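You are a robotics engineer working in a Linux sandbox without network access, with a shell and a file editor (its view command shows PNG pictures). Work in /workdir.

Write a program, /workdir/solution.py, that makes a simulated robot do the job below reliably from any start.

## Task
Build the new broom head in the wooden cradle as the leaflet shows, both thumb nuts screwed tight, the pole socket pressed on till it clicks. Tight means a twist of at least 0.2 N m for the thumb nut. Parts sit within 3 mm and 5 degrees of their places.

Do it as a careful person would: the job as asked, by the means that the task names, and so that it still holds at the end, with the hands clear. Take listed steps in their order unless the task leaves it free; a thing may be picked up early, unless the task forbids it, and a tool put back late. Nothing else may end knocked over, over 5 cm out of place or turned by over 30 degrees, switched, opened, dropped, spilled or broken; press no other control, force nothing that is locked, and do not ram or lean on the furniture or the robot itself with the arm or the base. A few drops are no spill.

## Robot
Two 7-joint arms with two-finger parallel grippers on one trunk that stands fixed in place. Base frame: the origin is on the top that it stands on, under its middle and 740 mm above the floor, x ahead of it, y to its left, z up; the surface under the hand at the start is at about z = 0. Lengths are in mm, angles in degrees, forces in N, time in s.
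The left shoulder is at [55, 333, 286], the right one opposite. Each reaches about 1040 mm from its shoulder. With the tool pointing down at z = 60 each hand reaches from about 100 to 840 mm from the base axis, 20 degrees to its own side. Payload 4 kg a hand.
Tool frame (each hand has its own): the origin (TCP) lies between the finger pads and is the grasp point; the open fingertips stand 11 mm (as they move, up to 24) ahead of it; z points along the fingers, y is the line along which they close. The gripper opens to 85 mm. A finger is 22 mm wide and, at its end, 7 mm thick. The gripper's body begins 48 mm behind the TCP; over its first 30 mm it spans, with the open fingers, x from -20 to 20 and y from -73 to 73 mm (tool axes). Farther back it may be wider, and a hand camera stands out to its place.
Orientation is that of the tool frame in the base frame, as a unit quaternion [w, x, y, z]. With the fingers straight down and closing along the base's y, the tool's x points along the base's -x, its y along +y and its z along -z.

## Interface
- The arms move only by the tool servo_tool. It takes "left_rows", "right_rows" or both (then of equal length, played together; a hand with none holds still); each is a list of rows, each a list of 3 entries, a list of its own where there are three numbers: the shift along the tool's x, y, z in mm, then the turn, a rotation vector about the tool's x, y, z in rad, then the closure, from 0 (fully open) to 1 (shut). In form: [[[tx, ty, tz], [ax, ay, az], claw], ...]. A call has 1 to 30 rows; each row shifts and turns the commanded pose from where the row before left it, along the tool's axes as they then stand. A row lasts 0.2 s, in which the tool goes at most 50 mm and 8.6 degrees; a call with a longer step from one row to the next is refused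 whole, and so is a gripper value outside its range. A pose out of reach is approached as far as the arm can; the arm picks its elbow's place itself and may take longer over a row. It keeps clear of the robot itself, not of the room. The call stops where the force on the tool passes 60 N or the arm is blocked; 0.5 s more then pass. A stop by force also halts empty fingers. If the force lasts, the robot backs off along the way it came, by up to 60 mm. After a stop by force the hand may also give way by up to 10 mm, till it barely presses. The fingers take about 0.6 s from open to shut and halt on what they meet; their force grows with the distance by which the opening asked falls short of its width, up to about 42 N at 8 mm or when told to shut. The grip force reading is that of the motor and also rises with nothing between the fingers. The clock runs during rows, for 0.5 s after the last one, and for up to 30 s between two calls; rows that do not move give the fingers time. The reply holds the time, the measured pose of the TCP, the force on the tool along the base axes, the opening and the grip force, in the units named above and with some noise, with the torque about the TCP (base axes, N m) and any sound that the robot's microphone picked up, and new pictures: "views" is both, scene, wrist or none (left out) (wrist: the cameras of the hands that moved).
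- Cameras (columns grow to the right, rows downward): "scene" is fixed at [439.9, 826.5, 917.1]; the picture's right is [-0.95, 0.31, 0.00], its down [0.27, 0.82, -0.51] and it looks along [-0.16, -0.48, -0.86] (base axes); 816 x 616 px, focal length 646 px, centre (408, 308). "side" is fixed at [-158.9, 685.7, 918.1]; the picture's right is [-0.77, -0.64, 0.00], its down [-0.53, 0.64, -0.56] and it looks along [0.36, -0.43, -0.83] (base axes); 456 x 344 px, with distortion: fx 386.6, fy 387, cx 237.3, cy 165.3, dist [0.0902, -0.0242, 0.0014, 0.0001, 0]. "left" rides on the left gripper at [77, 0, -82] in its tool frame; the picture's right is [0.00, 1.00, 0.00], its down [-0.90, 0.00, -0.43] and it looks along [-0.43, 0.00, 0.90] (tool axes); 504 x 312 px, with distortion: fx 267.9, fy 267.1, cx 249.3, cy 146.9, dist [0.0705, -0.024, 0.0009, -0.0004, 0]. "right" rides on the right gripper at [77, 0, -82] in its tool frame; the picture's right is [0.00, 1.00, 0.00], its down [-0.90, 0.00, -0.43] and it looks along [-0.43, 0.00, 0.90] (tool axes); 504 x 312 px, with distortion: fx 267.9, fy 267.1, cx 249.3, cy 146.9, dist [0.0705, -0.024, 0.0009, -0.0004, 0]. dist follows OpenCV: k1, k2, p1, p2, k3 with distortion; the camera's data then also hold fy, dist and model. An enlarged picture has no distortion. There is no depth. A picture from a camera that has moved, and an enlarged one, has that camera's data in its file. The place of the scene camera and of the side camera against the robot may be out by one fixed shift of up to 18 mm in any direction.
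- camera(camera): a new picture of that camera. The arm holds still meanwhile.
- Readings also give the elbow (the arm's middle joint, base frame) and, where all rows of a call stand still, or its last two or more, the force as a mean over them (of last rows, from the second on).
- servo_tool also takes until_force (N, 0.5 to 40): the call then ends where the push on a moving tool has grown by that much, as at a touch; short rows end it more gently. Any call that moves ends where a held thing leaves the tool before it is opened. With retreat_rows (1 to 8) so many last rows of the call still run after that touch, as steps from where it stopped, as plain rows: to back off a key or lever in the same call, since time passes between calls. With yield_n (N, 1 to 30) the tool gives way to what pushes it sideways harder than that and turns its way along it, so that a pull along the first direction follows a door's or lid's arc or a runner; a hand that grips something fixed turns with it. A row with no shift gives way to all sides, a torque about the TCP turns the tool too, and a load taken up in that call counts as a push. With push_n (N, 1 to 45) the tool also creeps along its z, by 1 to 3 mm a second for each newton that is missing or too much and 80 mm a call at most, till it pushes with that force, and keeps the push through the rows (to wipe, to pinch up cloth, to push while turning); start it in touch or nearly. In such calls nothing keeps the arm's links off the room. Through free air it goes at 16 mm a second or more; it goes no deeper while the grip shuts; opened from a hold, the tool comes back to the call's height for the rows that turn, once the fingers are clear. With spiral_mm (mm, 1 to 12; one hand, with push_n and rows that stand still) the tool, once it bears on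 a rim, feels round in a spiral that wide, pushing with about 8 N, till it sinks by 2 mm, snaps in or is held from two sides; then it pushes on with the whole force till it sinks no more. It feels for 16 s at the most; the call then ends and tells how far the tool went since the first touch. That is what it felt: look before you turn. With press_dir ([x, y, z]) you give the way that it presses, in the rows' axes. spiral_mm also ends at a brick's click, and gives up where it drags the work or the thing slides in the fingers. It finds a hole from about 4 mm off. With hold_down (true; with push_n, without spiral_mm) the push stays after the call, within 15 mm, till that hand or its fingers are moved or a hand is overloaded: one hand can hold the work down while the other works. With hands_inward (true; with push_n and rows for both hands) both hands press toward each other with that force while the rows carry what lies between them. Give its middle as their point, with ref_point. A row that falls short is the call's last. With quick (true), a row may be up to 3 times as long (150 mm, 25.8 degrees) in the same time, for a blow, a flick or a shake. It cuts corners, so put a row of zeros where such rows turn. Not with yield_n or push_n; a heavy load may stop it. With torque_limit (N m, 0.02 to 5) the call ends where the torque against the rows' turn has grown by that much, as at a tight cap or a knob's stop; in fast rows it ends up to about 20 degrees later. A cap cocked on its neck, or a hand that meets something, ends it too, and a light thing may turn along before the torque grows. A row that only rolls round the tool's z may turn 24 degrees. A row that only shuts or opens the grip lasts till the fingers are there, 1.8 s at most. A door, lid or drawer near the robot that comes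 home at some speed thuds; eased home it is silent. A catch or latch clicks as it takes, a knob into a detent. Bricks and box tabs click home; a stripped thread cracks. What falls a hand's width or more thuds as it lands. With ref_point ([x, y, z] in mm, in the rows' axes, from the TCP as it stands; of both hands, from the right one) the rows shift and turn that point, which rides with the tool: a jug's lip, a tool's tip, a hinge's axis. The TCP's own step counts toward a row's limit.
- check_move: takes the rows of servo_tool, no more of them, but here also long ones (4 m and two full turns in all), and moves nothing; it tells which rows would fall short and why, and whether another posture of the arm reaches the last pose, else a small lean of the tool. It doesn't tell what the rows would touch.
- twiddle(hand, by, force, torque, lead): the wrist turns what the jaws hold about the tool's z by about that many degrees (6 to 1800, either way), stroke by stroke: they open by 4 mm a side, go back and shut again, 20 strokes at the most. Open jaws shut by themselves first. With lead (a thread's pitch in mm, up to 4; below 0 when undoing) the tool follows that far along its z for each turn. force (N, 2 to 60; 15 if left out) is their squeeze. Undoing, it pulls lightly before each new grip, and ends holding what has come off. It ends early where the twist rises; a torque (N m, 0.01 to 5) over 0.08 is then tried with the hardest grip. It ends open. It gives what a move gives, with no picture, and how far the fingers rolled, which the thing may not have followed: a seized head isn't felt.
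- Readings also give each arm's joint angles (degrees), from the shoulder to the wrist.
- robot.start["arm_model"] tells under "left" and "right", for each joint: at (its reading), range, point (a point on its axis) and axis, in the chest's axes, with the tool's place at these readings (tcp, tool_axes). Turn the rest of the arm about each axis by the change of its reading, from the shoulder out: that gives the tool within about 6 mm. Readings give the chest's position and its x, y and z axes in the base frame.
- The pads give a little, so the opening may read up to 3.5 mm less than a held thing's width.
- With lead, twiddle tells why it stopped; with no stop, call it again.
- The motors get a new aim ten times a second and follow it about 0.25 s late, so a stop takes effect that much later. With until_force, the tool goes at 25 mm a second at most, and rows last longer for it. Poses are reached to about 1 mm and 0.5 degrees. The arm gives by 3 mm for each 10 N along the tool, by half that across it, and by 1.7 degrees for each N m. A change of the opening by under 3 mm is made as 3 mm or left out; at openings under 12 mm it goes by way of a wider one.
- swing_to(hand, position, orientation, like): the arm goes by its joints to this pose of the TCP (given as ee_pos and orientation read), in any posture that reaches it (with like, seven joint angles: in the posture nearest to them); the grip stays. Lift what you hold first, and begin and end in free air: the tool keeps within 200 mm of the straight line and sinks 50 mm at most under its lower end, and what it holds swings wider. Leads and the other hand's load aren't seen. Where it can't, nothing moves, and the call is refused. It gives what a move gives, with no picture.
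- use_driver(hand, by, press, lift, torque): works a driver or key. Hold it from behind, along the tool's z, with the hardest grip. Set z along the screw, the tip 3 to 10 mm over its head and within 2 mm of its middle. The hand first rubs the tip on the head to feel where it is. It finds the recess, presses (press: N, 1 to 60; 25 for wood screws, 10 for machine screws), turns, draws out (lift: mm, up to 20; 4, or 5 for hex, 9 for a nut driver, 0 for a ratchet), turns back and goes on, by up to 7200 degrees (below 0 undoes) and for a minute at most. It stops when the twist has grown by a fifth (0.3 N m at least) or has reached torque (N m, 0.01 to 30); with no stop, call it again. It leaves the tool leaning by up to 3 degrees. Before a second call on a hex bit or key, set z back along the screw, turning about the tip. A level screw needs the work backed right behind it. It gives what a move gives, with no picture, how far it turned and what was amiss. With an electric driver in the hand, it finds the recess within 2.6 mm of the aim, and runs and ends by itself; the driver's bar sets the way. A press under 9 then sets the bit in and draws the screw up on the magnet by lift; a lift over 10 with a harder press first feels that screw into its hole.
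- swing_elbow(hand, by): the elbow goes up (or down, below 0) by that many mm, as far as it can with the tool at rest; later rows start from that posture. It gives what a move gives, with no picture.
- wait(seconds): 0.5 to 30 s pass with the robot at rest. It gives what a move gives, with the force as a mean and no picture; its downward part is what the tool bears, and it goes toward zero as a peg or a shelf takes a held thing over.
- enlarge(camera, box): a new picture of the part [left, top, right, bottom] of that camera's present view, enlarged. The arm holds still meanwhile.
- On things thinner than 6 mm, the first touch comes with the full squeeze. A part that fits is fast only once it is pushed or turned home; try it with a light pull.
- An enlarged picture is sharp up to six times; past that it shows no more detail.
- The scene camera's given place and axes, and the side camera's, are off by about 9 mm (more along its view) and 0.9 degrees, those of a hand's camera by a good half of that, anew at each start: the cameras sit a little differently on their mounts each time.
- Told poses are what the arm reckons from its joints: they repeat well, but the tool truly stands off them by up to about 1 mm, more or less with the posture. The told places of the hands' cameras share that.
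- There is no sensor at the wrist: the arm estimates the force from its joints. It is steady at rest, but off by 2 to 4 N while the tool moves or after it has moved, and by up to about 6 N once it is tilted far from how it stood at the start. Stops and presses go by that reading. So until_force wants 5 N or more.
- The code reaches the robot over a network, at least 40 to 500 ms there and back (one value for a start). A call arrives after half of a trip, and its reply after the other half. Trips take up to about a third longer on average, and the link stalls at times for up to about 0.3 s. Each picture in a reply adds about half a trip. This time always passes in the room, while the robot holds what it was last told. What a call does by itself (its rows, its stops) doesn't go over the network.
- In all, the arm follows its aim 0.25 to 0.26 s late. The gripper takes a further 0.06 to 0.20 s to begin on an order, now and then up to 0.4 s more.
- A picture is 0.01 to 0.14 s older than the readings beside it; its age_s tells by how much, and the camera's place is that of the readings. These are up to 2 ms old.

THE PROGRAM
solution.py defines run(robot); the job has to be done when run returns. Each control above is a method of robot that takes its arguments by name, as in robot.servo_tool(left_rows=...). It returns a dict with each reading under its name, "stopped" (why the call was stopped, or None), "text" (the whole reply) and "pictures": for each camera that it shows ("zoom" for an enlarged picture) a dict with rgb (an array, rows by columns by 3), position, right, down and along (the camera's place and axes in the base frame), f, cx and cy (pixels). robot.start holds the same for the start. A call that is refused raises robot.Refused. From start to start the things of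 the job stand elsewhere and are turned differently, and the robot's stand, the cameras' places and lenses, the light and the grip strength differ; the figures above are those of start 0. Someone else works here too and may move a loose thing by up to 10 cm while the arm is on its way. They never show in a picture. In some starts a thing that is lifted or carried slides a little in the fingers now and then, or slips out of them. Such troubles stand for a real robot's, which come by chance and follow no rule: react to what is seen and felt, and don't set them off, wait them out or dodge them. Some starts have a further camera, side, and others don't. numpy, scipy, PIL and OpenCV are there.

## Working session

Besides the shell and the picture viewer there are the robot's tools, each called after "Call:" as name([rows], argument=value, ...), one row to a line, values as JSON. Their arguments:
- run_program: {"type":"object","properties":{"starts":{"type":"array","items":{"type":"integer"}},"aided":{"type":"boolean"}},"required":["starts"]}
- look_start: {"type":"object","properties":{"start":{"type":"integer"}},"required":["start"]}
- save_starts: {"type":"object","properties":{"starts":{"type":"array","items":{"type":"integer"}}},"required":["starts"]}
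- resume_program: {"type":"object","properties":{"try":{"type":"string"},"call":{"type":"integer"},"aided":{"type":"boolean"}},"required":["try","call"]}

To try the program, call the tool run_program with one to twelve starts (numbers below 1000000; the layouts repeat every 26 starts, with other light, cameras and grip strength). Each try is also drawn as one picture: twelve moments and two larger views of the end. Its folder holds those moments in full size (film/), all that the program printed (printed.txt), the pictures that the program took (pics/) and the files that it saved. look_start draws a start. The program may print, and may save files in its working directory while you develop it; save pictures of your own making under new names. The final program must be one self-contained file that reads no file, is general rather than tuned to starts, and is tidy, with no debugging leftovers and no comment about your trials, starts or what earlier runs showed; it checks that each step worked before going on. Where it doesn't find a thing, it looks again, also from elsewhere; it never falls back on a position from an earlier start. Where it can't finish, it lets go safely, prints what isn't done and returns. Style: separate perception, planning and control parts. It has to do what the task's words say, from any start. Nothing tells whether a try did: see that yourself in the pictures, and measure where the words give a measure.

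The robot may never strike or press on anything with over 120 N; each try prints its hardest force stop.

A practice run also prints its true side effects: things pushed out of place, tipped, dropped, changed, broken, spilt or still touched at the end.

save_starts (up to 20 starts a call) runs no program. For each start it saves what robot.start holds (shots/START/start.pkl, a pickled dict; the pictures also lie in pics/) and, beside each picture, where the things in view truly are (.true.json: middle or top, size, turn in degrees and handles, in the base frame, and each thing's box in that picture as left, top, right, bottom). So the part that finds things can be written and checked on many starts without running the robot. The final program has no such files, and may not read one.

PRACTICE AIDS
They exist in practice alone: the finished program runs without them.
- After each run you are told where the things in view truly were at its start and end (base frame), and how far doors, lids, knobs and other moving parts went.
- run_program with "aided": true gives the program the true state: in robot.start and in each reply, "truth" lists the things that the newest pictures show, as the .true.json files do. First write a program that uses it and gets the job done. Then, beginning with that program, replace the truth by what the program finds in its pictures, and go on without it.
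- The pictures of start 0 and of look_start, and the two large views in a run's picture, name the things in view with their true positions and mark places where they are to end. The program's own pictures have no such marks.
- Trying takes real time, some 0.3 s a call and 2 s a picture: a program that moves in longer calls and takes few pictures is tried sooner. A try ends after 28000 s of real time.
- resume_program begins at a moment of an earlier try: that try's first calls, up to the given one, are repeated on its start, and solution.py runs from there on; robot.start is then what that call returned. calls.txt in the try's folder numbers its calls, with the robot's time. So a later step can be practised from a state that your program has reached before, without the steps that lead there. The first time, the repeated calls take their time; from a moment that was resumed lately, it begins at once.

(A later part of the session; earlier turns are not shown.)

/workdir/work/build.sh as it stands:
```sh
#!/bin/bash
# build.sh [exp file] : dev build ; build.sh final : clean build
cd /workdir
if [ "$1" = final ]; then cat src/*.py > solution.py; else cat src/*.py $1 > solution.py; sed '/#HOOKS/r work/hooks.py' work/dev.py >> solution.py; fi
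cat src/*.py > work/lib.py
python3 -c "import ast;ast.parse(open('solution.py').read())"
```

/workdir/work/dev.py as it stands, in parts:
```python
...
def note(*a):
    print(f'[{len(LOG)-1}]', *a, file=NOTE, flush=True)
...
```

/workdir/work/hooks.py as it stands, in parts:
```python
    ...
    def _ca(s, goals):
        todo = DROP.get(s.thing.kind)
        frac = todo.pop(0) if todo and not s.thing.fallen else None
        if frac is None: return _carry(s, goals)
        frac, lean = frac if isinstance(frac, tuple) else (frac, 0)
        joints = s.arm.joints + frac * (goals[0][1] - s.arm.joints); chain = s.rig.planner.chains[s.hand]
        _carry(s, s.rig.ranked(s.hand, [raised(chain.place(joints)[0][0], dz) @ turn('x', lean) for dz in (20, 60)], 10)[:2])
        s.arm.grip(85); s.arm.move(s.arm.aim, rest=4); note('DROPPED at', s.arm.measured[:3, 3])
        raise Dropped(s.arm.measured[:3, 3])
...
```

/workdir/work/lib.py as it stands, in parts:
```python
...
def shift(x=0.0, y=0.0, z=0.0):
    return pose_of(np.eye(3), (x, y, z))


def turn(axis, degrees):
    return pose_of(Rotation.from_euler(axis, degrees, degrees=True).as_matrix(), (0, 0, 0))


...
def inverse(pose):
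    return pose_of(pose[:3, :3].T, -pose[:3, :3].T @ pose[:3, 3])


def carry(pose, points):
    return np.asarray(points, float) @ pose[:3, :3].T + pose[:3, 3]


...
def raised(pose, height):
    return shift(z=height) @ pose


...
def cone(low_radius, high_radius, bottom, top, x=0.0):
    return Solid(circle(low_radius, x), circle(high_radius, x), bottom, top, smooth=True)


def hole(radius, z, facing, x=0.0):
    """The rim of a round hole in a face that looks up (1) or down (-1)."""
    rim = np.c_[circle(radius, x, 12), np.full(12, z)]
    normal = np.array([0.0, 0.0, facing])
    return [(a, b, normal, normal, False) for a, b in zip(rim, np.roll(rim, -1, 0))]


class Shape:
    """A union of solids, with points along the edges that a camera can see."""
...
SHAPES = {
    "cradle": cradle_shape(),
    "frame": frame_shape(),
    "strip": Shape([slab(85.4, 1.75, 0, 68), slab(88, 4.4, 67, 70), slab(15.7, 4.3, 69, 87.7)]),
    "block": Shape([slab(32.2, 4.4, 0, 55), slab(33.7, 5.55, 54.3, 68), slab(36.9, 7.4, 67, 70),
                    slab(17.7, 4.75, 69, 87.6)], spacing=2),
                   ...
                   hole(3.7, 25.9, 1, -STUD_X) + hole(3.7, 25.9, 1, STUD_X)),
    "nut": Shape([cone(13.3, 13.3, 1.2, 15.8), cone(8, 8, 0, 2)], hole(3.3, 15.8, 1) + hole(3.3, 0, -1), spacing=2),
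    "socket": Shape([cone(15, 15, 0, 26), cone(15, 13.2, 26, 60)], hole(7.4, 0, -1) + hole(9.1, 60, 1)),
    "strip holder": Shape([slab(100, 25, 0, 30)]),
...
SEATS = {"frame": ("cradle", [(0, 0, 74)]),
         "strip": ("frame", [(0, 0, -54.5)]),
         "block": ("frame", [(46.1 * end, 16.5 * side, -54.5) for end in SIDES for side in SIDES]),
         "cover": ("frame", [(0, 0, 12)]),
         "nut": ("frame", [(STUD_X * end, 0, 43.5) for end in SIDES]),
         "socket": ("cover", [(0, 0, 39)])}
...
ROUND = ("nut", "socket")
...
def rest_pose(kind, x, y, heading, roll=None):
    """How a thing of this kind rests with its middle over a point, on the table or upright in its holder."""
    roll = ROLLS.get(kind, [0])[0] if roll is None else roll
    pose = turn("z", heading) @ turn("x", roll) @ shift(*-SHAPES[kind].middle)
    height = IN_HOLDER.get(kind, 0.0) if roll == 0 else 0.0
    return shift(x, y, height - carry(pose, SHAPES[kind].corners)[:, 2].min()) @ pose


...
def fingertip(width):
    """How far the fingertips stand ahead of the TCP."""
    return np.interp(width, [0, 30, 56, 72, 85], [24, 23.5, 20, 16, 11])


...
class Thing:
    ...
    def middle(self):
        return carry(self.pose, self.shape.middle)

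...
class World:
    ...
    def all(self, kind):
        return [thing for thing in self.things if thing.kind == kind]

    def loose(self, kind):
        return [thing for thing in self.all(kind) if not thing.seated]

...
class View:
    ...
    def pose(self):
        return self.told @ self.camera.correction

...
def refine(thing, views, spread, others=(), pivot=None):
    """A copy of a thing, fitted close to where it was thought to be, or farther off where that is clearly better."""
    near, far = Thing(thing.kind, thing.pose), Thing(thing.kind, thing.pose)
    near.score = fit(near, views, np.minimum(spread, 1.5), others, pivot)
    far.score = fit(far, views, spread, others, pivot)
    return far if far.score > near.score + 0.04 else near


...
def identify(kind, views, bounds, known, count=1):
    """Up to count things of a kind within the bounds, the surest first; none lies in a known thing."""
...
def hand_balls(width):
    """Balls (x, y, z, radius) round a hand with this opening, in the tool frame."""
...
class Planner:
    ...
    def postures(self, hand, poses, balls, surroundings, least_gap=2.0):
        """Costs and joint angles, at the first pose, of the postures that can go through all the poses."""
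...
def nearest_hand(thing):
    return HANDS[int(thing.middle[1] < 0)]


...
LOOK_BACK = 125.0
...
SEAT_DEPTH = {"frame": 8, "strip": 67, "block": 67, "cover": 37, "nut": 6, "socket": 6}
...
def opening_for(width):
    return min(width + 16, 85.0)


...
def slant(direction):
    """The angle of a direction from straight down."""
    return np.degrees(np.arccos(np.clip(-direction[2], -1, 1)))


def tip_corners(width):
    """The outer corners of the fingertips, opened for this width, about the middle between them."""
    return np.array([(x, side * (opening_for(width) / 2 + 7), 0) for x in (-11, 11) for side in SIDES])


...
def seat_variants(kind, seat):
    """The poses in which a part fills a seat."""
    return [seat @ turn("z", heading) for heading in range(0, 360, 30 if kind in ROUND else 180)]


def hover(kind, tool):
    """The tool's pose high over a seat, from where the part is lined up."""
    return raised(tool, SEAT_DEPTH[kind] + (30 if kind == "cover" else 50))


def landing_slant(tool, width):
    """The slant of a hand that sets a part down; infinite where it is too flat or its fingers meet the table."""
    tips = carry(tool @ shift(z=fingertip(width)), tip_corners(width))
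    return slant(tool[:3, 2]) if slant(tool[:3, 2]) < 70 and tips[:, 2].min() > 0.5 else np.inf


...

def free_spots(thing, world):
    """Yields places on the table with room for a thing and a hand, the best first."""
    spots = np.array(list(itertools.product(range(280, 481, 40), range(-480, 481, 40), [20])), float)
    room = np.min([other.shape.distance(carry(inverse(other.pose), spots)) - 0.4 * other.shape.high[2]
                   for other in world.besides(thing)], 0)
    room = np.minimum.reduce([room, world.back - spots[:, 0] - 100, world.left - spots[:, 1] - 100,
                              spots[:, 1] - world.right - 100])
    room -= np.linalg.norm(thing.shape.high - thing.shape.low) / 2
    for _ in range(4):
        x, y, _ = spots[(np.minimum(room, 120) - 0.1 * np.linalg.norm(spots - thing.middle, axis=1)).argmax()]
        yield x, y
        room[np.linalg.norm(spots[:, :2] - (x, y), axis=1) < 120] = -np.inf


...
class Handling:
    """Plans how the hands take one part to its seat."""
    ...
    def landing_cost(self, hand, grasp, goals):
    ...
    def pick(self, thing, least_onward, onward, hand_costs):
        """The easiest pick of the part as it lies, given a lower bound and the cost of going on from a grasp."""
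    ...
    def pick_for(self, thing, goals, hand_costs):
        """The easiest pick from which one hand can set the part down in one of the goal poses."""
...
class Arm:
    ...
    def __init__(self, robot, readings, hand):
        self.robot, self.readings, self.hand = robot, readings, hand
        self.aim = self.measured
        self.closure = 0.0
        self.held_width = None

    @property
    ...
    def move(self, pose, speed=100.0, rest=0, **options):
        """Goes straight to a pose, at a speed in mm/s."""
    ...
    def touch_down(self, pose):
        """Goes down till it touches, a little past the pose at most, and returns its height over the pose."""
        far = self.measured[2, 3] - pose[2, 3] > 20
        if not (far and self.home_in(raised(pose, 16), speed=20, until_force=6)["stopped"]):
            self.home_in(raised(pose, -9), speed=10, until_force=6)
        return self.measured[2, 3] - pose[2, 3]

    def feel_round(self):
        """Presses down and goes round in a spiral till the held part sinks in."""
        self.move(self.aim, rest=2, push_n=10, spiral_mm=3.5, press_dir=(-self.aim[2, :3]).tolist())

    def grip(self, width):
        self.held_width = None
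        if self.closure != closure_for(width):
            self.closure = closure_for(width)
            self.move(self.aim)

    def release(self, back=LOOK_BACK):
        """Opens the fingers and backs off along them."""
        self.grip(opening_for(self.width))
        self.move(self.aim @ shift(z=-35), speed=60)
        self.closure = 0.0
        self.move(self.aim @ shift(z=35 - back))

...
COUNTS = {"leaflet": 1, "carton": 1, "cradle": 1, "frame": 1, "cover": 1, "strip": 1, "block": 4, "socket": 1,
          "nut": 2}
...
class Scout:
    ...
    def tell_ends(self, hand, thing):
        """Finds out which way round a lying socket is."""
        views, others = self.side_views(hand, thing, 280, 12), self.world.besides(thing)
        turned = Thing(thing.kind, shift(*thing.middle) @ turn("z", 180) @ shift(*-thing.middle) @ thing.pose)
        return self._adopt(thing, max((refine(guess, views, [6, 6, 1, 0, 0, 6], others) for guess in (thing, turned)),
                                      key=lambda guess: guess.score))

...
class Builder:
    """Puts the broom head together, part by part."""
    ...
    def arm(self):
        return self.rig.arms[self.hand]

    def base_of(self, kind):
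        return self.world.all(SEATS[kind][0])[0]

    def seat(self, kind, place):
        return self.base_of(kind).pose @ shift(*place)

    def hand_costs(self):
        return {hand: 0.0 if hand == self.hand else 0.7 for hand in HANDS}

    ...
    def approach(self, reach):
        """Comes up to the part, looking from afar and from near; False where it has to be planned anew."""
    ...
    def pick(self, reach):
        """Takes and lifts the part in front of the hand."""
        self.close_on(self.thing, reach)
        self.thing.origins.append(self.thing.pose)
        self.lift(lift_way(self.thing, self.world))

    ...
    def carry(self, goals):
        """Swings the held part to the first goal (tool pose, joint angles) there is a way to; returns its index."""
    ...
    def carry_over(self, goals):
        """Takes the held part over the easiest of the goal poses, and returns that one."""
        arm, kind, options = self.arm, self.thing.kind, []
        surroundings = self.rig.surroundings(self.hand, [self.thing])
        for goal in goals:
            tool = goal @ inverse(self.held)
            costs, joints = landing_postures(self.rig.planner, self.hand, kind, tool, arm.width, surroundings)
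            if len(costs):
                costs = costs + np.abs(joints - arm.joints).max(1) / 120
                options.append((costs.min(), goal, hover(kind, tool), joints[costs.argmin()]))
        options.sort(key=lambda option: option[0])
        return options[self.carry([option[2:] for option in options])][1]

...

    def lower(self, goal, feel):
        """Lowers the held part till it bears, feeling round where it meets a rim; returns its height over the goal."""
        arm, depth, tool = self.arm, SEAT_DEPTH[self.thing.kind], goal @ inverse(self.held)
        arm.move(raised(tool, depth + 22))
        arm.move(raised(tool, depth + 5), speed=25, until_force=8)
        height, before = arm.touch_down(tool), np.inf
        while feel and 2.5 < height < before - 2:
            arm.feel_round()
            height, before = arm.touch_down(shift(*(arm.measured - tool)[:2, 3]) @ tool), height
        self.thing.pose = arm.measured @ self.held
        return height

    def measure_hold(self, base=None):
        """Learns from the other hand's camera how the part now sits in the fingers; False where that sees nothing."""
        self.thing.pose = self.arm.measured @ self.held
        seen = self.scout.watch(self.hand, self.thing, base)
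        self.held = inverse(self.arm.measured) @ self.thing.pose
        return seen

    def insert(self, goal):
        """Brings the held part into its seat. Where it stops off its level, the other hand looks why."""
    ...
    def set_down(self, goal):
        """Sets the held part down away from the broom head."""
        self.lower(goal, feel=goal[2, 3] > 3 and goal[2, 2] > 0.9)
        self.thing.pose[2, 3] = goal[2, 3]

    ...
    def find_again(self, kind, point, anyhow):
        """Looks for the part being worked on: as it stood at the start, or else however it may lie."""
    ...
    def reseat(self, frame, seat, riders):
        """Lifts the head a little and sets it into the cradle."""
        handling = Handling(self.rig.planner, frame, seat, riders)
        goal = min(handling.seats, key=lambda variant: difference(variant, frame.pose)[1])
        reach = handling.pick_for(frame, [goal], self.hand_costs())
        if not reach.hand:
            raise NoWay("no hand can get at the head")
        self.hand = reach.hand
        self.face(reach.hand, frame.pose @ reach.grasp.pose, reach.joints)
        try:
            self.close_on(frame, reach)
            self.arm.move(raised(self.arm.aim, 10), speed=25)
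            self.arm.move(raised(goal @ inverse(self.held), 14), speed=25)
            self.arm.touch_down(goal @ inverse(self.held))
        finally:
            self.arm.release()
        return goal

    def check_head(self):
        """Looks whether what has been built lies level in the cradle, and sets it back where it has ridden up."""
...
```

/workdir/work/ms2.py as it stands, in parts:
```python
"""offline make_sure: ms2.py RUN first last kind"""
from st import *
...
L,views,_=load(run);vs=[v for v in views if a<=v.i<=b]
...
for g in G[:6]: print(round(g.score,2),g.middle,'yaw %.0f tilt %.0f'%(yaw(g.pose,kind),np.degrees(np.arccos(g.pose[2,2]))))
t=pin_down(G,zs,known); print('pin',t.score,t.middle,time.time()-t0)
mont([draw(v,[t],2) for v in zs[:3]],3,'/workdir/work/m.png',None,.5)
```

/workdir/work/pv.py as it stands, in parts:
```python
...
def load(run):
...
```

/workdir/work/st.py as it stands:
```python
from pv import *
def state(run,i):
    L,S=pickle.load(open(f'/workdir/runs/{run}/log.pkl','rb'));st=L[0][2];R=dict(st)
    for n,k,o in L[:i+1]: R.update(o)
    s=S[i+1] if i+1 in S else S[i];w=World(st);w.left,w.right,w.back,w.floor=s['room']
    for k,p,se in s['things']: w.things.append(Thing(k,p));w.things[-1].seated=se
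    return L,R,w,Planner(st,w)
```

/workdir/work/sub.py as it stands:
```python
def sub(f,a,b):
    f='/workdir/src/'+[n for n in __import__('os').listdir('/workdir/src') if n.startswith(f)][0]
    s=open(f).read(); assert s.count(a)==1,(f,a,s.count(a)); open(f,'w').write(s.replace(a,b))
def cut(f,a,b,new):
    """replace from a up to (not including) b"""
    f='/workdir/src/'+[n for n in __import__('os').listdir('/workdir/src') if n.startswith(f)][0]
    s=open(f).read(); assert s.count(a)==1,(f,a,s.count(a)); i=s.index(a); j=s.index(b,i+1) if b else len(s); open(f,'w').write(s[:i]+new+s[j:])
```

View /workdir/work/m.png

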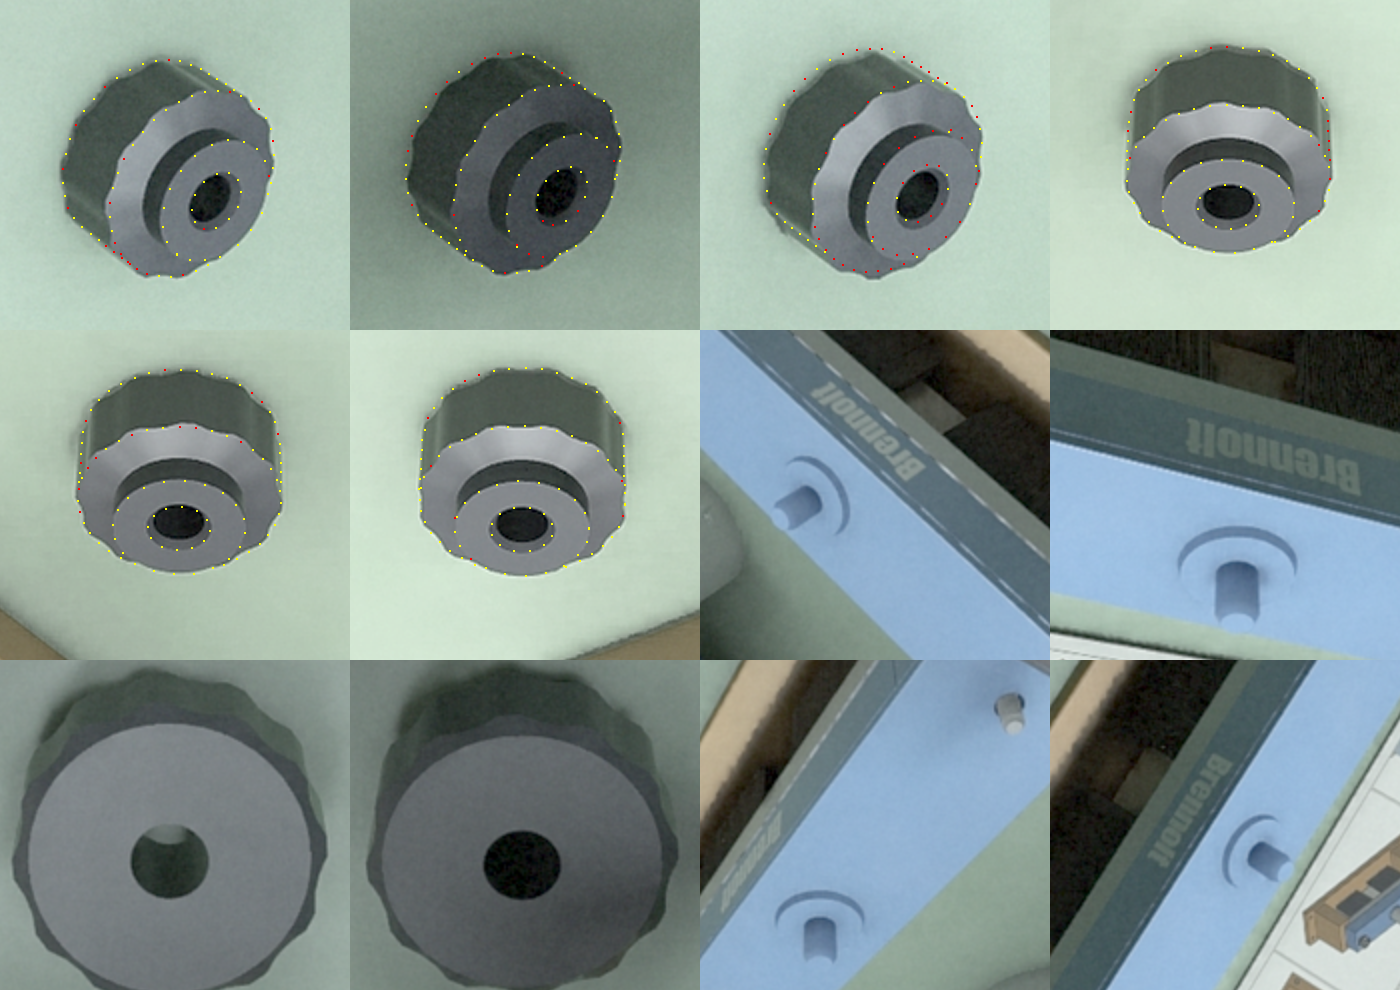

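```bash
cd /workdir/work; cat > nutfit2.py <<'E'
from st import *
import re
old=lib.SHAPES['nut']
M={'old':old,
 'a':Shape([cone(13.3,13.3,5,15.6),cone(8.6,13.3,3.2,5.01),cone(8.6,8.6,0,4)],hole(3.3,15.6,1)+hole(4.1,0,-1),spacing=2),
 'b':Shape([cone(13.3,13.3,5,15.1),cone(12.2,12.2,15,16),cone(8.6,13.3,3.2,5.01),cone(8.6,8.6,0,4)],hole(3.3,16,1)+hole(4.1,0,-1),spacing=2)}
res={k:[] for k in M}; sv={k:[] for k in M}
for run in ('014_start0','014_start1','014_start6','018_start7','020_start10'):
    L,views,_=load(run); byi={v.i:v for v in views}
    for l in open(f'/workdir/runs/{run}/notes.txt'):
        m=re.match(r'\[(\d+)\] inspect nut',l)
        if not m or int(m[1]) not in byi: continue
        v=byi[int(m[1])]; c=[x for x in v.truth if x['name']=='thumb nut' and x.get('tilt',0)==0]
        if not c or not hasattr(v,'things'): continue
        t0=min([t for t in v.things if t.kind=='nut'],key=lambda t:np.linalg.norm(t.middle-v.tool[:3,3]))
        x=min(c,key=lambda x:np.linalg.norm(t0.middle-x['centre']))
        if np.linalg.norm(t0.middle-x['centre'])>8: continue
        for k,s in M.items():
            lib.SHAPES['nut']=s; t=refine(Thing('nut',t0.pose),[v],[6,6,0,0,0,0],[o for o in v.things if o is not t0])
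            res[k].append([t.score,*(np.array(x['centre'])-t.middle)[:2]])
    vs=[v for v in views if v.i<=45]
    if run.startswith('018'): continue
    known=[t for t in [v for v in views if v.i>46][0].things if t.kind in COUNTS and t.kind!='nut']
    for k,s in M.items():
        lib.SHAPES['nut']=s; sv[k]+=[round(t.score,2) for t in identify('nut',vs,(30,650,-800,900),known,3)]
for k in M: r=np.array(res[k]); print(k,len(r),r[:,0].mean().round(2),r[:,0].min().round(2),np.sqrt((r[:,1:]**2).mean()).round(2),sv[k])
E
python3 nutfit2.py
```

```text
old 22 0.68 0.0 0.62 [0.61, 0.56, 0.58, 0.54, 0.59, 0.55, 0.59, 0.58]
a 22 0.73 0.0 0.63 [0.63, 0.53, 0.67, 0.57, 0.59, 0.58, 0.61, 0.52]
b 22 0.78 0.0 0.58 [0.62, 0.53, 0.66, 0.57, 0.59, 0.59, 0.59, 0.52]
```

```bash
cd /workdir; cat > /tmp/e.py <<'E'
import sys; sys.path.insert(0,'/workdir/work')
from sub import *
cut('10','    "nut": Shape([cone(13.3','    "socket": Shape(','''    "nut": Shape([cone(8.6, 8.6, 0, 4), cone(8.6, 13.3, 3.2, 5.01), cone(13.3, 13.3, 5, 15.1),
                  cone(12.2, 12.2, 15, 16)], hole(3.3, 16, 1) + hole(4.1, 0, -1), spacing=2),
''')
E
python3 /tmp/e.py; cat >> work/hooks.py <<'E'
if globals().get('FLIP'):
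    _br2 = Builder.bring
    def _fl(s, kind, place):
        rolls = FLIP.pop(kind, None)
        if not rolls: return _br2(s, kind, place)
        for roll in rolls:
            t = s.thing = min(s.world.loose(kind), key=lambda t: (not t.fallen, np.linalg.norm(t.middle - (400, 0, 0))))
            if kind == 'socket' and not t.examined: s.scout.tell_ends(nearest_hand(t), t)
            t.fallen = True; H = Handling(s.rig.planner, t, s.seat(kind, place)); x, y = next(free_spots(t, s.world))
            goals = [g for h in (-90, -135, -45, 180, 0) for g in seat_variants(kind, rest_pose(kind, x, y, h, roll))]
            reach = H.pick_for(t, goals, s.hand_costs()); note('FLIP', roll, reach.cost)
            s.approach(reach); s.pick(reach); s.set_down(s.carry_over(goals)); s.arm.release(); s.find_again(kind, t.middle, True)
        s.thing = next(t for t in s.world.loose(kind) if t.fallen)
    Builder.bring = _fl
if globals().get('RIDE'):
    _inst2 = Builder.install
    def _ri(s, kind, place):
        if kind in RIDE:
            off = RIDE.pop(kind); parts = [t for t in s.world.things if t.seated]; frame = s.base_of('strip')
            s.reseat(frame, s.seat('frame', SEATS['frame'][1][0]) @ shift(*off[:2]) @ turn('z', off[2]), [p for p in parts if p.kind not in ROUND]); note('RIDDEN')
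            s.check_head()
        _inst2(s, kind, place)
    Builder.install = _ri
E
cat > work/exp0.py <<'E'
MAX_TROUBLES = 6
FLIP = dict(nut=[90, 180])
RIDE = dict(socket=(0, 5, 0))
DROP = dict(socket=[0.3])
E
work/build.sh work/exp0.py; cd work; python3 ms2.py 020_start10 626 634 nut 248,-56,7;  sed -i "s/print('pin',t.score,t.middle,/print('pin',t.score,t.middle,t.pose[2,2],/" ms2.py; python3 ms2.py 020_start10 667 675 nut 324,19,7 | tail -1
```

```text
true ((315.0, -231.0, 8.0), 34.0, 0)
true ((248.0, -56.0, 8.0), -153.0, 180)
1.4347052574157715
0.25 [248.24 -55.6    5.98] yaw -34 tilt 34
0.24 [247.69 -54.96   7.45] yaw -28 tilt 49
0.24 [249.49 -57.43   7.62] yaw 107 tilt 58
0.23 [250.2  -58.14   8.21] yaw 178 tilt 64
0.21 [249.07 -57.85   6.93] yaw 164 tilt 56
0.21 [247.82 -53.54   8.46] yaw -60 tilt 60
pin 0.8046267698538566 [247.95 -56.3    8.17] 3.0373899936676025
pin 0.8869024961330692 [324.9   19.67   7.85] -0.9999999999999998 3.0038537979125977
```

Call:
run_program(starts=[11], aided=true)

```text
start 11: the program ran to its end; ended at 1138 s after 443 calls; force stops 0; side effects: none; picture: runs/021_start11/film.png
truly, at the start (base frame, mm): slotted frame middle [441.0, -93.0, 25.0], turned -86.0 degrees; bristle block middle [289.0, 304.0, 50.0], turned -104.0 degrees; bristle block middle [344.0, 290.0, 50.0], turned -104.0 degrees; bristle block middle [265.0, 207.0, 50.0], turned -104.0 degrees; bristle block middle [320.0, 193.0, 50.0], turned -104.0 degrees; squeegee strip middle [451.0, 233.0, 50.0], turned -107.0 degrees; head cover middle [402.0, -376.0, 23.0], turned 1.0 degrees; thumb nut middle [433.0, -266.0, 8.0], turned 58.0 degrees; thumb nut middle [211.0, -62.0, 8.0], turned -132.0 degrees; pole socket middle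 [118.0, -240.0, 15.0], turned 80.0 degrees; leaflet middle [627.0, -68.0, 133.0], turned -89.0 degrees; bristle holder middle [304.0, 248.0, 18.0], turned -104.0 degrees; strip holder middle [450.0, 233.0, 15.0], turned -107.0 degrees
truly, at the end (base frame, mm): slotted frame middle [301.0, -92.0, 103.0], turned -90.0 degrees; bristle block middle [284.0, -48.0, 66.0], turned 90.0 degrees; bristle block middle [317.0, -47.0, 66.0], turned -90.0 degrees; bristle block middle [283.0, -140.0, 69.0], turned -90.0 degrees; bristle block middle [317.0, -140.0, 69.0], turned 90.0 degrees; squeegee strip middle [301.0, -93.0, 68.0], turned -90.0 degrees; head cover middle [301.0, -91.0, 112.0], turned 90.0 degrees; thumb nut middle [300.0, -193.0, 128.0], turned 64.0 degrees; thumb nut middle [301.0, 10.0, 120.0], turned -137.0 degrees; pole socket middle [118.0, -240.0, 15.0], turned 80.0 degrees
Stopped because the head does not lie level in the cradle. Not done: socket.
```

```bash
cd /workdir; python3 work/nn.py 021_start11 | cut -c1-2500 | head -60; tail -32 runs/021_start11/notes.txt | cut -c1-220
```

```text
== 021_start11
File "solution.py", line 2469, in _bu
try: _build(s)
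~~~~~~^^^
File "solution.py", line 2299, in build
self.install(*self.to_do[0])
~~~~~~~~~~~~^^^^^^^^^^^^^^^^
File "solution.py", line 2493, in _ri
s.check_head()
~~~~~~~~~~~~^^
File "solution.py", line 2254, in check_head
raise Trouble("the head does not lie level in the cradle")
<run_path>.Trouble: the head does not lie level in the cradle

 ts[14]
 ts[40]
 in.80e0.5 in.83e0.5 pick[50]l0 td-0.2 ex.90e0.2 True h 0.0 r181
 in.84e0.4 in.82e0.7 pick[74]l0 li.68e0.5 td0.5 ex.77e0.5 True h 0.0 r235
 in.84e0.2 in.87e0.3 pick[102]l0 li.81e0.9 td12.5 ~ td0.6 ex.77e0.4 True h 0.0 r307
 in.85e0.6 in.87e0.6 pick[132]l15 li.82e0.5 td0.7 ex.73e0.6 True h 0.0 r363
 in.85e0.6 in.84e0.7 pick[160]l0 li.74e0.5 td0.5 ex.76e0.6 True h 0.0 r420
 in.80e0.6 in.82e0.5 pick[188]l15 li.80e0.5 td0.7 ex.74e0.4 True h 0.0 r479
 in.82e0.8 in.79e1.5 pick[216]r0 li.00e0.5 td37. ~ td-0.1 ex.75e0.4 True h 0.0 r557
 {[233] FLIP 90 13.754621182018688} {[234]    REFUSED swing_to {'position': array([ 499. , -205.2,  740.6]), 'like': array([ 39.2,  12.6, -25.2,  78.6, -65.6, -24.6,  11.6])} it found no way there; nothing moved} {[234]    REFUSED swing_to {'position': array([494. , -20.4, 828.9]), 'like': array([ 19.7,  -6.3, -12.6,  76.9, -32.6,  17.5,   5.7])} it found no way there; nothing moved} in.79e0.5 in.82e0.3 pick[251]l60 td0.3 letgo ex.70e0.7 {[285] make_sure [211.1 -62.2   8.4] -> 0.81 [211.1 -62.2   8.4] TRUE-EST [-0.1  0.2 -0.4] tilt 0/0} {[285] find_fallen nut True} {[285] plan seat left 1.0 w26.8 1s} in.84e0.5 in.76e0.3 pick[297]r0 li.71E[0.2,2.4,0.5] td5.5 ~ td0.4 ex.77e0.2 True h 0.9 r852
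 in.85e0.4 {[321]    672s/1037 twidd r [300.3, -190.7, 143.8] w 40.7 j7 -175.7 F[0.8, 0.7, 0.6] M[-0.17, 0.04, -0.03]   fingers rolled: 970.0 strokes: 6} {[322]    744s/1214 twidd r [300.1, -191.1, 141.2] w 40.7 j7 -175.3 F[0.6, 0.6, -1.1] M[-0.16, -0.14, 0.08]   fingers rolled: 900.0 strokes: 6} {[323]    784s/1315 twidd r [299.7, -191.2, 140.5] w 40.7 j7 -94.1 F[-0.6, 0.4, -1.6] M[-0.18, -0.17, -0.08]  the twist at the wrist rose to the torque asked for fingers rolled: 296.0 strokes: 4} ex.78e0.4 None h 0.5
 {[332] plan seat left 1.7 w26.8 1s} in.80e0.4 in.77e0.4 pick[347]l15 li.76e1.0 td0.8 ex.78e0.5 True h 0.7 r1390
 in.83e0.3 {[369]    914s/1563 twidd l [298.9, 13.1, 144.0] w 40.5 j7 169.5 F[-2.8, 0.7, -0.7] M[-0.04, -0.42, 0.07]   fingers rolled: 930.0 strokes: 6} {[370]    986s/1768 twidd l [299.3, 12.9, 141.3] w 40.5 j7 168.5 F[-1.3, -0.4, -0.5] M[0.05, -0.15, -0.03]   fingers rolled: 900.0 strokes: 6} {[371]    1026s/1886 twidd l [299.9, 12.5, 141.1] w 39.2 j7 120.4 F[-0.5, -0.8, 0.3] M[0.08, -0.01, 0.09]  the twist at the wrist rose to the torque asked for fingers rolled: 322.0 strokes: 4} ex.78e0.4 None h 0.5
 td8. {[391] reseat done} {[391] RIDDEN} ex.75e0.8 td4.3 {[407] reseat done} ex.74e0.7 td5.9 {[423] reseat done} ex.73e1.0 td6.7 {[439] reseat done} {[439] EXC Traceback (most recent call last):} letgo
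[369]    914s/1563 twidd l [298.9, 13.1, 144.0] w 40.5 j7 169.5 F[-2.8, 0.7, -0.7] M[-0.04, -0.42, 0.07]   fingers rolled: 930.0 strokes: 6
[370]    986s/1768 twidd l [299.3, 12.9, 141.3] w 40.5 j7 168.5 F[-1.3, -0.4, -0.5] M[0.05, -0.15, -0.03]   fingers rolled: 900.0 strokes: 6
[371]    1026s/1886 twidd l [299.9, 12.5, 141.1] w 39.2 j7 120.4 F[-0.5, -0.8, 0.3] M[0.08, -0.01, 0.09]  the twist at the wrist rose to the torque asked for fingers rolled: 322.0 strokes: 4
[380] examine nut l True sup 0.78 mid [299.   12.3 120.4] moved [ 0.2 -0.3 -5.7 -0.1 -0.1 -0. ] TRUE-EST [-0.  -0.3 -0.4] tilt 0/0
[380] fasten ----- None h 0.5
[388] touch_down err [-0.4 -0.1  8. ] F [-1.3, 1.4, -2.6]
[391] reseat done
[391] RIDDEN
[396] examine cover l True sup 0.75 mid [298.6 -89.7 112.8] moved [ 1.5  3.2  4.4  8.8 -0.1 -0.2] TRUE-EST [ 0.4 -0.3 -0.8]
[404] touch_down err [ 0.2 -0.1  4.3] F [-1.3, 0.4, -1.6]
[407] reseat done
[412] examine cover l True sup 0.74 mid [299.8 -91.5 112.7] moved [-0.9 -0.5  4.1  0.1  2.  -0.1] TRUE-EST [ 0.2 -0.5 -0.7]
[420] touch_down err [ 0.3 -0.5  5.9] F [0.2, 1.8, -2.5]
[423] reseat done
[428] examine cover l True sup 0.73 mid [300.1 -91.1 113. ] moved [-0.5 -0.8  4.4  0.1  2.   0.1] TRUE-EST [-0.1  0.1 -1. ]
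[436] touch_down err [ 0.4 -0.3  6.7] F [-1.2, 0.7, -0.9]
[439] reseat done
[439] EXC Traceback (most recent call last):
  File "solution.py", line 2469, in _bu
    try: _build(s)
         ~~~~~~^^^
  File "solution.py", line 2299, in build
    self.install(*self.to_do[0])
    ~~~~~~~~~~~~^^^^^^^^^^^^^^^^
  File "solution.py", line 2493, in _ri
    s.check_head()
    ~~~~~~~~~~~~^^
  File "solution.py", line 2254, in check_head
    raise Trouble("the head does not lie level in the cradle")
<run_path>.Trouble: the head does not lie level in the cradle

[439] let_go 1
```

View /workdir/runs/021_start11/film.png

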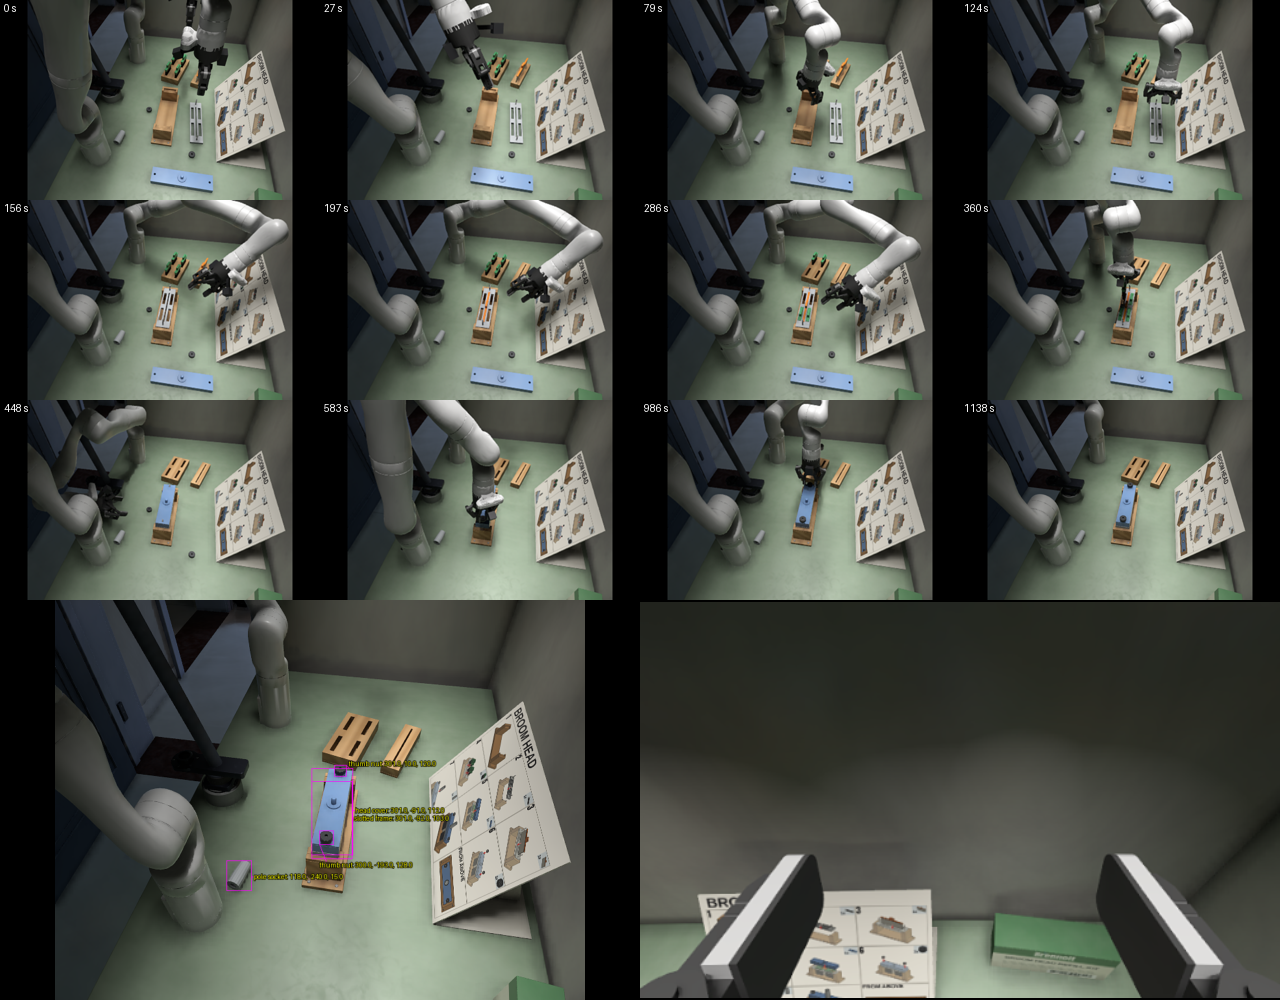

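```bash
cd /workdir; grep -n "^\[2[3-6][0-9]\]" runs/021_start11/notes.txt | cut -c1-200; cat > /tmp/r.py <<'E'
import sys; sys.path.insert(0,'/workdir/work')
from st import *
L,R,w,pl=state('021_start11',243)
t=min(w.all('nut'),key=lambda t:t.middle[0]); t.fallen=True
H=Handling(pl,t,w.all('frame')[0].pose@shift(102,0,43.5)); x,y=next(free_spots(t,w)); print(x,y,t.middle)
goals=[g for h in (-90,-135,-45,180,0) for g in seat_variants('nut',rest_pose('nut',x,y,h,90))]
r=H.pick_for(t,goals,dict(left=0,right=.7)); print(r.cost,r.hand,r.grasp)
for g in goals:
    tool=g@r.grasp.pose
    if np.isfinite(landing_slant(tool,26.8)):
        tips=carry(tool@shift(z=fingertip(26.8)),tip_corners(26.8))
        print(slant(tool[:3,2]),tips[:,2].min(),H.landing_cost(r.hand,r.grasp,[g]))
E
python3 /tmp/r.py
```

```text
66:[233] examine cover r True sup 0.75 mid [298.4 -91.2 109.3] moved [1.8 0.3 0.7 0.3 0.2 0.1] TRUE-EST [-0.4  0.2 -0.3]
67:[233] bring ----- seated True h 0.0 real 557
68:[233] FLIP 90 13.754621182018688
69:[234]    REFUSED swing_to {'position': array([ 499. , -205.2,  740.6]), 'like': array([ 39.2,  12.6, -25.2,  78.6, -65.6, -24.6,  11.6])} it found no way there; nothing moved
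70:[234]    REFUSED swing_to {'position': array([494. , -20.4, 828.9]), 'like': array([ 19.7,  -6.3, -12.6,  76.9, -32.6,  17.5,   5.7])} it found no way there; nothing moved
71:[242] inspect nut l True sup 0.79 mid [211.3 -61.5   8. ] moved [ 0.3  0.4 -0.   0.   0.  -0. ] TRUE-EST [-0.3 -0.5 -0. ] tilt 0/0
72:[245] inspect nut l True sup 0.82 mid [211.3 -61.8   8. ] moved [-0.1 -0.3 -0.   0.   0.  -0. ] TRUE-EST [-0.3 -0.2 -0. ] tilt 0/0
73:[251] pick left cost 13.8 tilt 60 w 26.4 t 460
74:[257] touch_down err [ 0.2 -0.5  0.3] F [-0.7, -0.8, 2.8]
75:[260] let_go 1
76:[268] examine cover l True sup 0.70 mid [298.7 -91.3 109. ] moved [-0.1 -0.3  0.4 -0.   0.1  0.1] TRUE-EST [-0.7  0.3 -0. ]
280.0 -480.0 [211.34 -61.49   8.  ]
13.054968242462904 left Grasp(cost=np.float64(9.000516528925615), pose=array([[  0.43,   0.5 ,   0.75, -12.07],
       [  0.25,  -0.87,   0.43,  -6.97],
       [  0.87,   0.  ,  -0.5 ,  23.97],
       [  0.  ,   0.  ,   0.  ,   1.  ]]), width=26.8, seating=np.True_)
30.000000004164164 1.3358983839375824 inf
30.000000004164164 1.3358983839375824 inf
30.000000004164164 1.3358983839375824 inf
30.000000004164164 1.3358983839375824 1.8873632772333078
30.000000004164164 1.3358983839375824 inf
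```

```bash
cd /workdir; cat > /tmp/e.py <<'E'
import sys; sys.path.insert(0,'/workdir/work')
from sub import *
cut('35','def landing_slant(tool, width):','def free_spots','''def landing_slant(tool, width, slack=0.0):
    """The slant of a hand that sets a part down; infinite where it is too flat or its fingers meet the table."""
    tips = carry(tool @ shift(z=fingertip(width)), tip_corners(width))
    return slant(tool[:3, 2]) if slant(tool[:3, 2]) < 70 and tips[:, 2].min() > 0.5 - slack else np.inf


def landing_postures(planner, hand, kind, tool, width, surroundings, slack=0.0):
    """Costs and joint angles, at the hover pose, of the postures that can put a part down at this tool pose.

    The slack, in mm, eases the gaps for a part that sits in the fingers a little otherwise than was planned.
    """
    lean = landing_slant(tool, width, slack)
    if np.isinf(lean):
        return np.zeros(0), np.zeros((0, 7))
    poses = [hover(kind, tool), tool, tool @ shift(z=-LOOK_BACK)]
    costs, joints = planner.postures(hand, poses, hand_balls(opening_for(width)), surroundings, 2 - slack)
    return costs + (lean / 22) ** 2, joints


''')
sub('60','''landing_postures(self.rig.planner, self.hand, kind, tool, arm.width, surroundings)''','''landing_postures(self.rig.planner, self.hand, kind, tool, arm.width, surroundings, slack=2)''')
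cut('60','    def lower(self, goal, feel):','    def measure_hold','''    def lower(self, goal, feel):
        """Lowers the held part till it bears, and returns its height over the goal."""
        arm, depth, tool = self.arm, SEAT_DEPTH[self.thing.kind], goal @ inverse(self.held)
        arm.move(raised(tool, depth + 22))
        arm.move(raised(tool, depth + 5), speed=25, until_force=8)
        height = arm.feel_down(tool) if feel else arm.touch_down(tool)
        self.thing.pose = arm.measured @ self.held
        return height

''')
sub('60','''            self.arm.move(raised(self.arm.aim, 10), speed=25)
            self.arm.move(raised(goal @ inverse(self.held), 14), speed=25)
            self.arm.touch_down(goal @ inverse(self.held))
''','''            self.arm.move(raised(self.arm.aim, 12), speed=25)
            self.arm.move(raised(goal @ inverse(self.held), 16), speed=25)
            self.arm.feel_down(goal @ inverse(self.held))
''')
cut('40','    def grip(self, width):','        self.held_width = None\n        if self.closure !=','''    def feel_down(self, pose):
        """Touches down, feeling round wherever the held part meets a rim, and returns the height over the pose."""
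        height, before = self.touch_down(pose), np.inf
        while 2.5 < height < before - 2:
            self.feel_round()
            height, before = self.touch_down(shift(*(self.measured - pose)[:2, 3]) @ pose), height
        return height

    def grip(self, width):
''')
E
python3 /tmp/e.py; cat >> work/hooks.py <<'E'
if globals().get('CHECK_FIRST'):
    _bu3 = Builder.build
    def _cf(s):
        for t in s.world.things: t.seated = t.seated or t.kind in CHECK_FIRST
        s.to_do = [e for e in s.to_do if e[0] not in CHECK_FIRST]; s.check_head(); _bu3(s)
    Builder.build = _cf
E
cat > work/exp0.py <<'E'
MAX_TROUBLES = 6
RESUME = ('021_start11', 391)
CHECK_FIRST = ('frame', 'strip', 'block', 'cover', 'nut')
DROP = dict(socket=[0.3])
E
work/build.sh work/exp0.py
```

```text
(no output)
```

Call:
resume_program(try="021_start11", call=391, aided=true)

```text
start 11: the program ran to its end; ended at 1298 s after 138 calls; force stops 0; side effects: none; picture: runs/022_start11/film.png
truly, at the start (base frame, mm): slotted frame middle [441.0, -93.0, 25.0], turned -86.0 degrees; bristle block middle [289.0, 304.0, 50.0], turned -104.0 degrees; bristle block middle [344.0, 290.0, 50.0], turned -104.0 degrees; bristle block middle [265.0, 207.0, 50.0], turned -104.0 degrees; bristle block middle [320.0, 193.0, 50.0], turned -104.0 degrees; squeegee strip middle [451.0, 233.0, 50.0], turned -107.0 degrees; head cover middle [402.0, -376.0, 23.0], turned 1.0 degrees; thumb nut middle [433.0, -266.0, 8.0], turned 58.0 degrees; thumb nut middle [211.0, -62.0, 8.0], turned -132.0 degrees; pole socket middle [118.0, -240.0, 15.0], turned 80.0 degrees; leaflet middle [627.0, -68.0, 133.0], turned -89.0 degrees; bristle holder middle [304.0, 248.0, 18.0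], turned -104.0 degrees; strip holder middle [450.0, 233.0, 15.0], turned -107.0 degrees
truly, at the end (base frame, mm): slotted frame middle [299.0, -90.0, 99.0], turned -90.0 degrees; bristle block middle [283.0, -43.0, 64.0], turned 90.0 degrees; bristle block middle [316.0, -44.0, 64.0], turned -90.0 degrees; bristle block middle [283.0, -135.0, 64.0], turned -90.0 degrees; bristle block middle [316.0, -136.0, 64.0], turned 90.0 degrees; squeegee strip middle [299.0, -90.0, 64.0], turned -90.0 degrees; head cover middle [299.0, -89.0, 109.0], turned 90.0 degrees; thumb nut middle [299.0, -192.0, 120.0], turned 62.0 degrees; thumb nut middle [299.0, 12.0, 120.0], turned -139.0 degrees; pole socket middle [299.0, -89.0, 145.0], turned 12.0 degrees
The broom head is built.
```

```bash
cd /workdir; python3 work/nn.py 022_start11 | cut -c1-2500 | head -60
```

```text
== 022_start11
 ex.75e0.4 td7.8 ~ td0.1 {[409] reseat done} ex.73e0.5 te.86e0.5 in.74e0.6 in.76e0.4 pick[439]l45 [439]bring TROUBLE no way was found for the left arm td0.2 letgo ex.69e0.4 {[473] make_sure [ 115.7 -240.    14.5] -> 0.89 [ 115.4 -238.6   15.2] TRUE-EST [ 0.6 -0.4 -0.2] tilt 93/93} {[473] find_fallen socket True} {[473] plan seat left 9.3 w30 0s} in.76e0.8 in.74e0.8 pick[490]l45 li.84e0.5 td-4.7 ex.83e0.5 True h 4.1 r385
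 td-0.4 {[512]    1274s/415 servo l [297.9, -89.1, 198.9] w 0.0 j7 -0.7 F[-5.3, 7.4, 25.9] M[0.22, 0.17, 0.02] {'push_n': 25}  heard: snap} ex.79e0.6 None h 0.5
 ex.76e0.4 letgo
```

View /workdir/runs/022_start11/film.png

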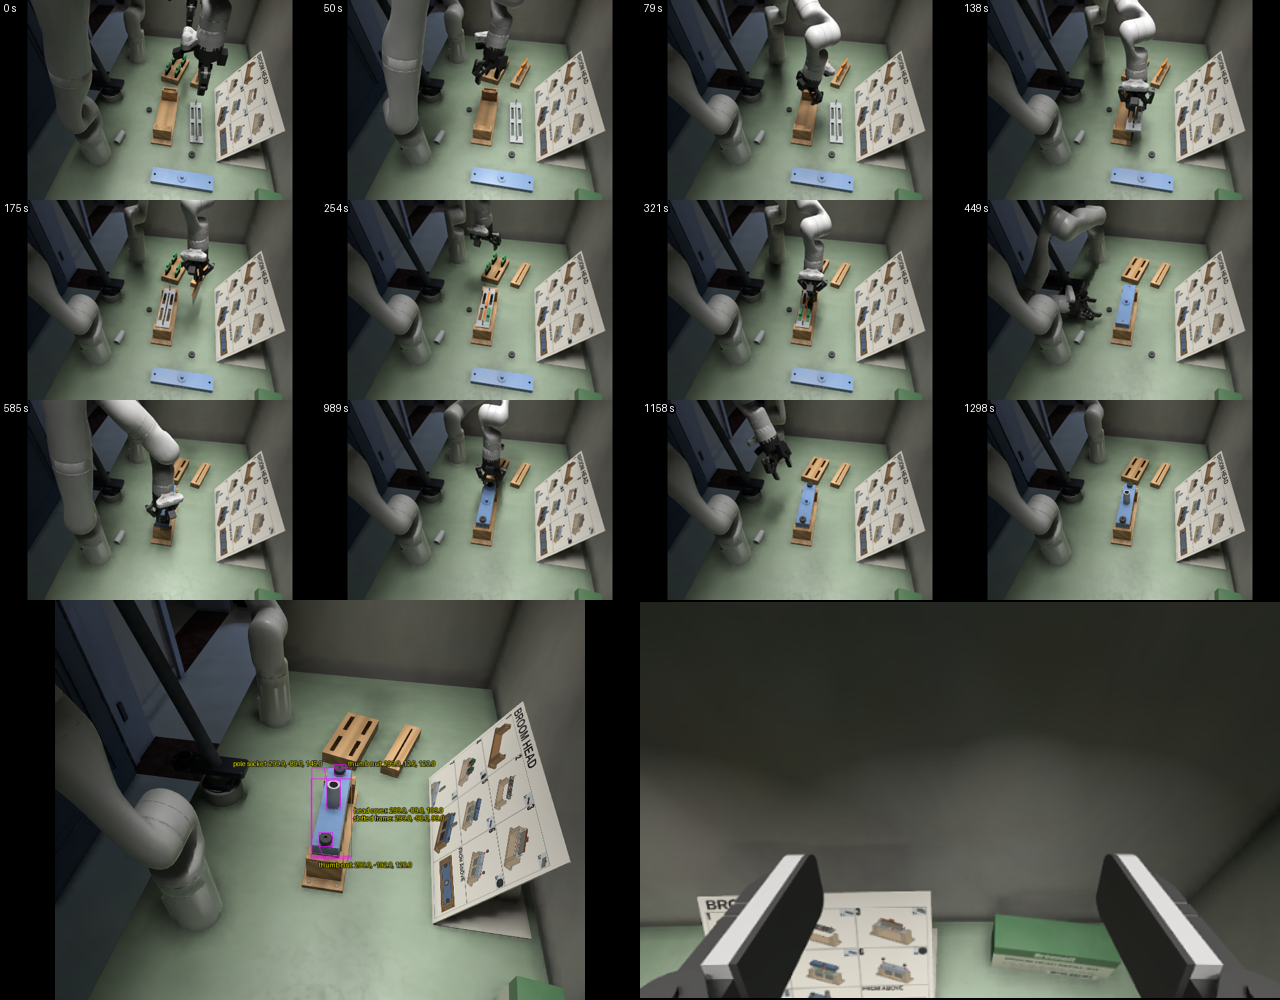

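```bash
cd /workdir; sed -i 's/for dz in (20, 60)\], 10)\[:2\])/for dz in (20, 60, 100)], 3)[:2])/' work/hooks.py; cat > work/exp0.py <<'E'
MAX_TROUBLES = 6
SKIP_NUTS = 1
FLIP = dict(nut=[90, 180])
DROP = dict(socket=[0.4])
E
work/build.sh work/exp0.py
```

```text
(no output)
```

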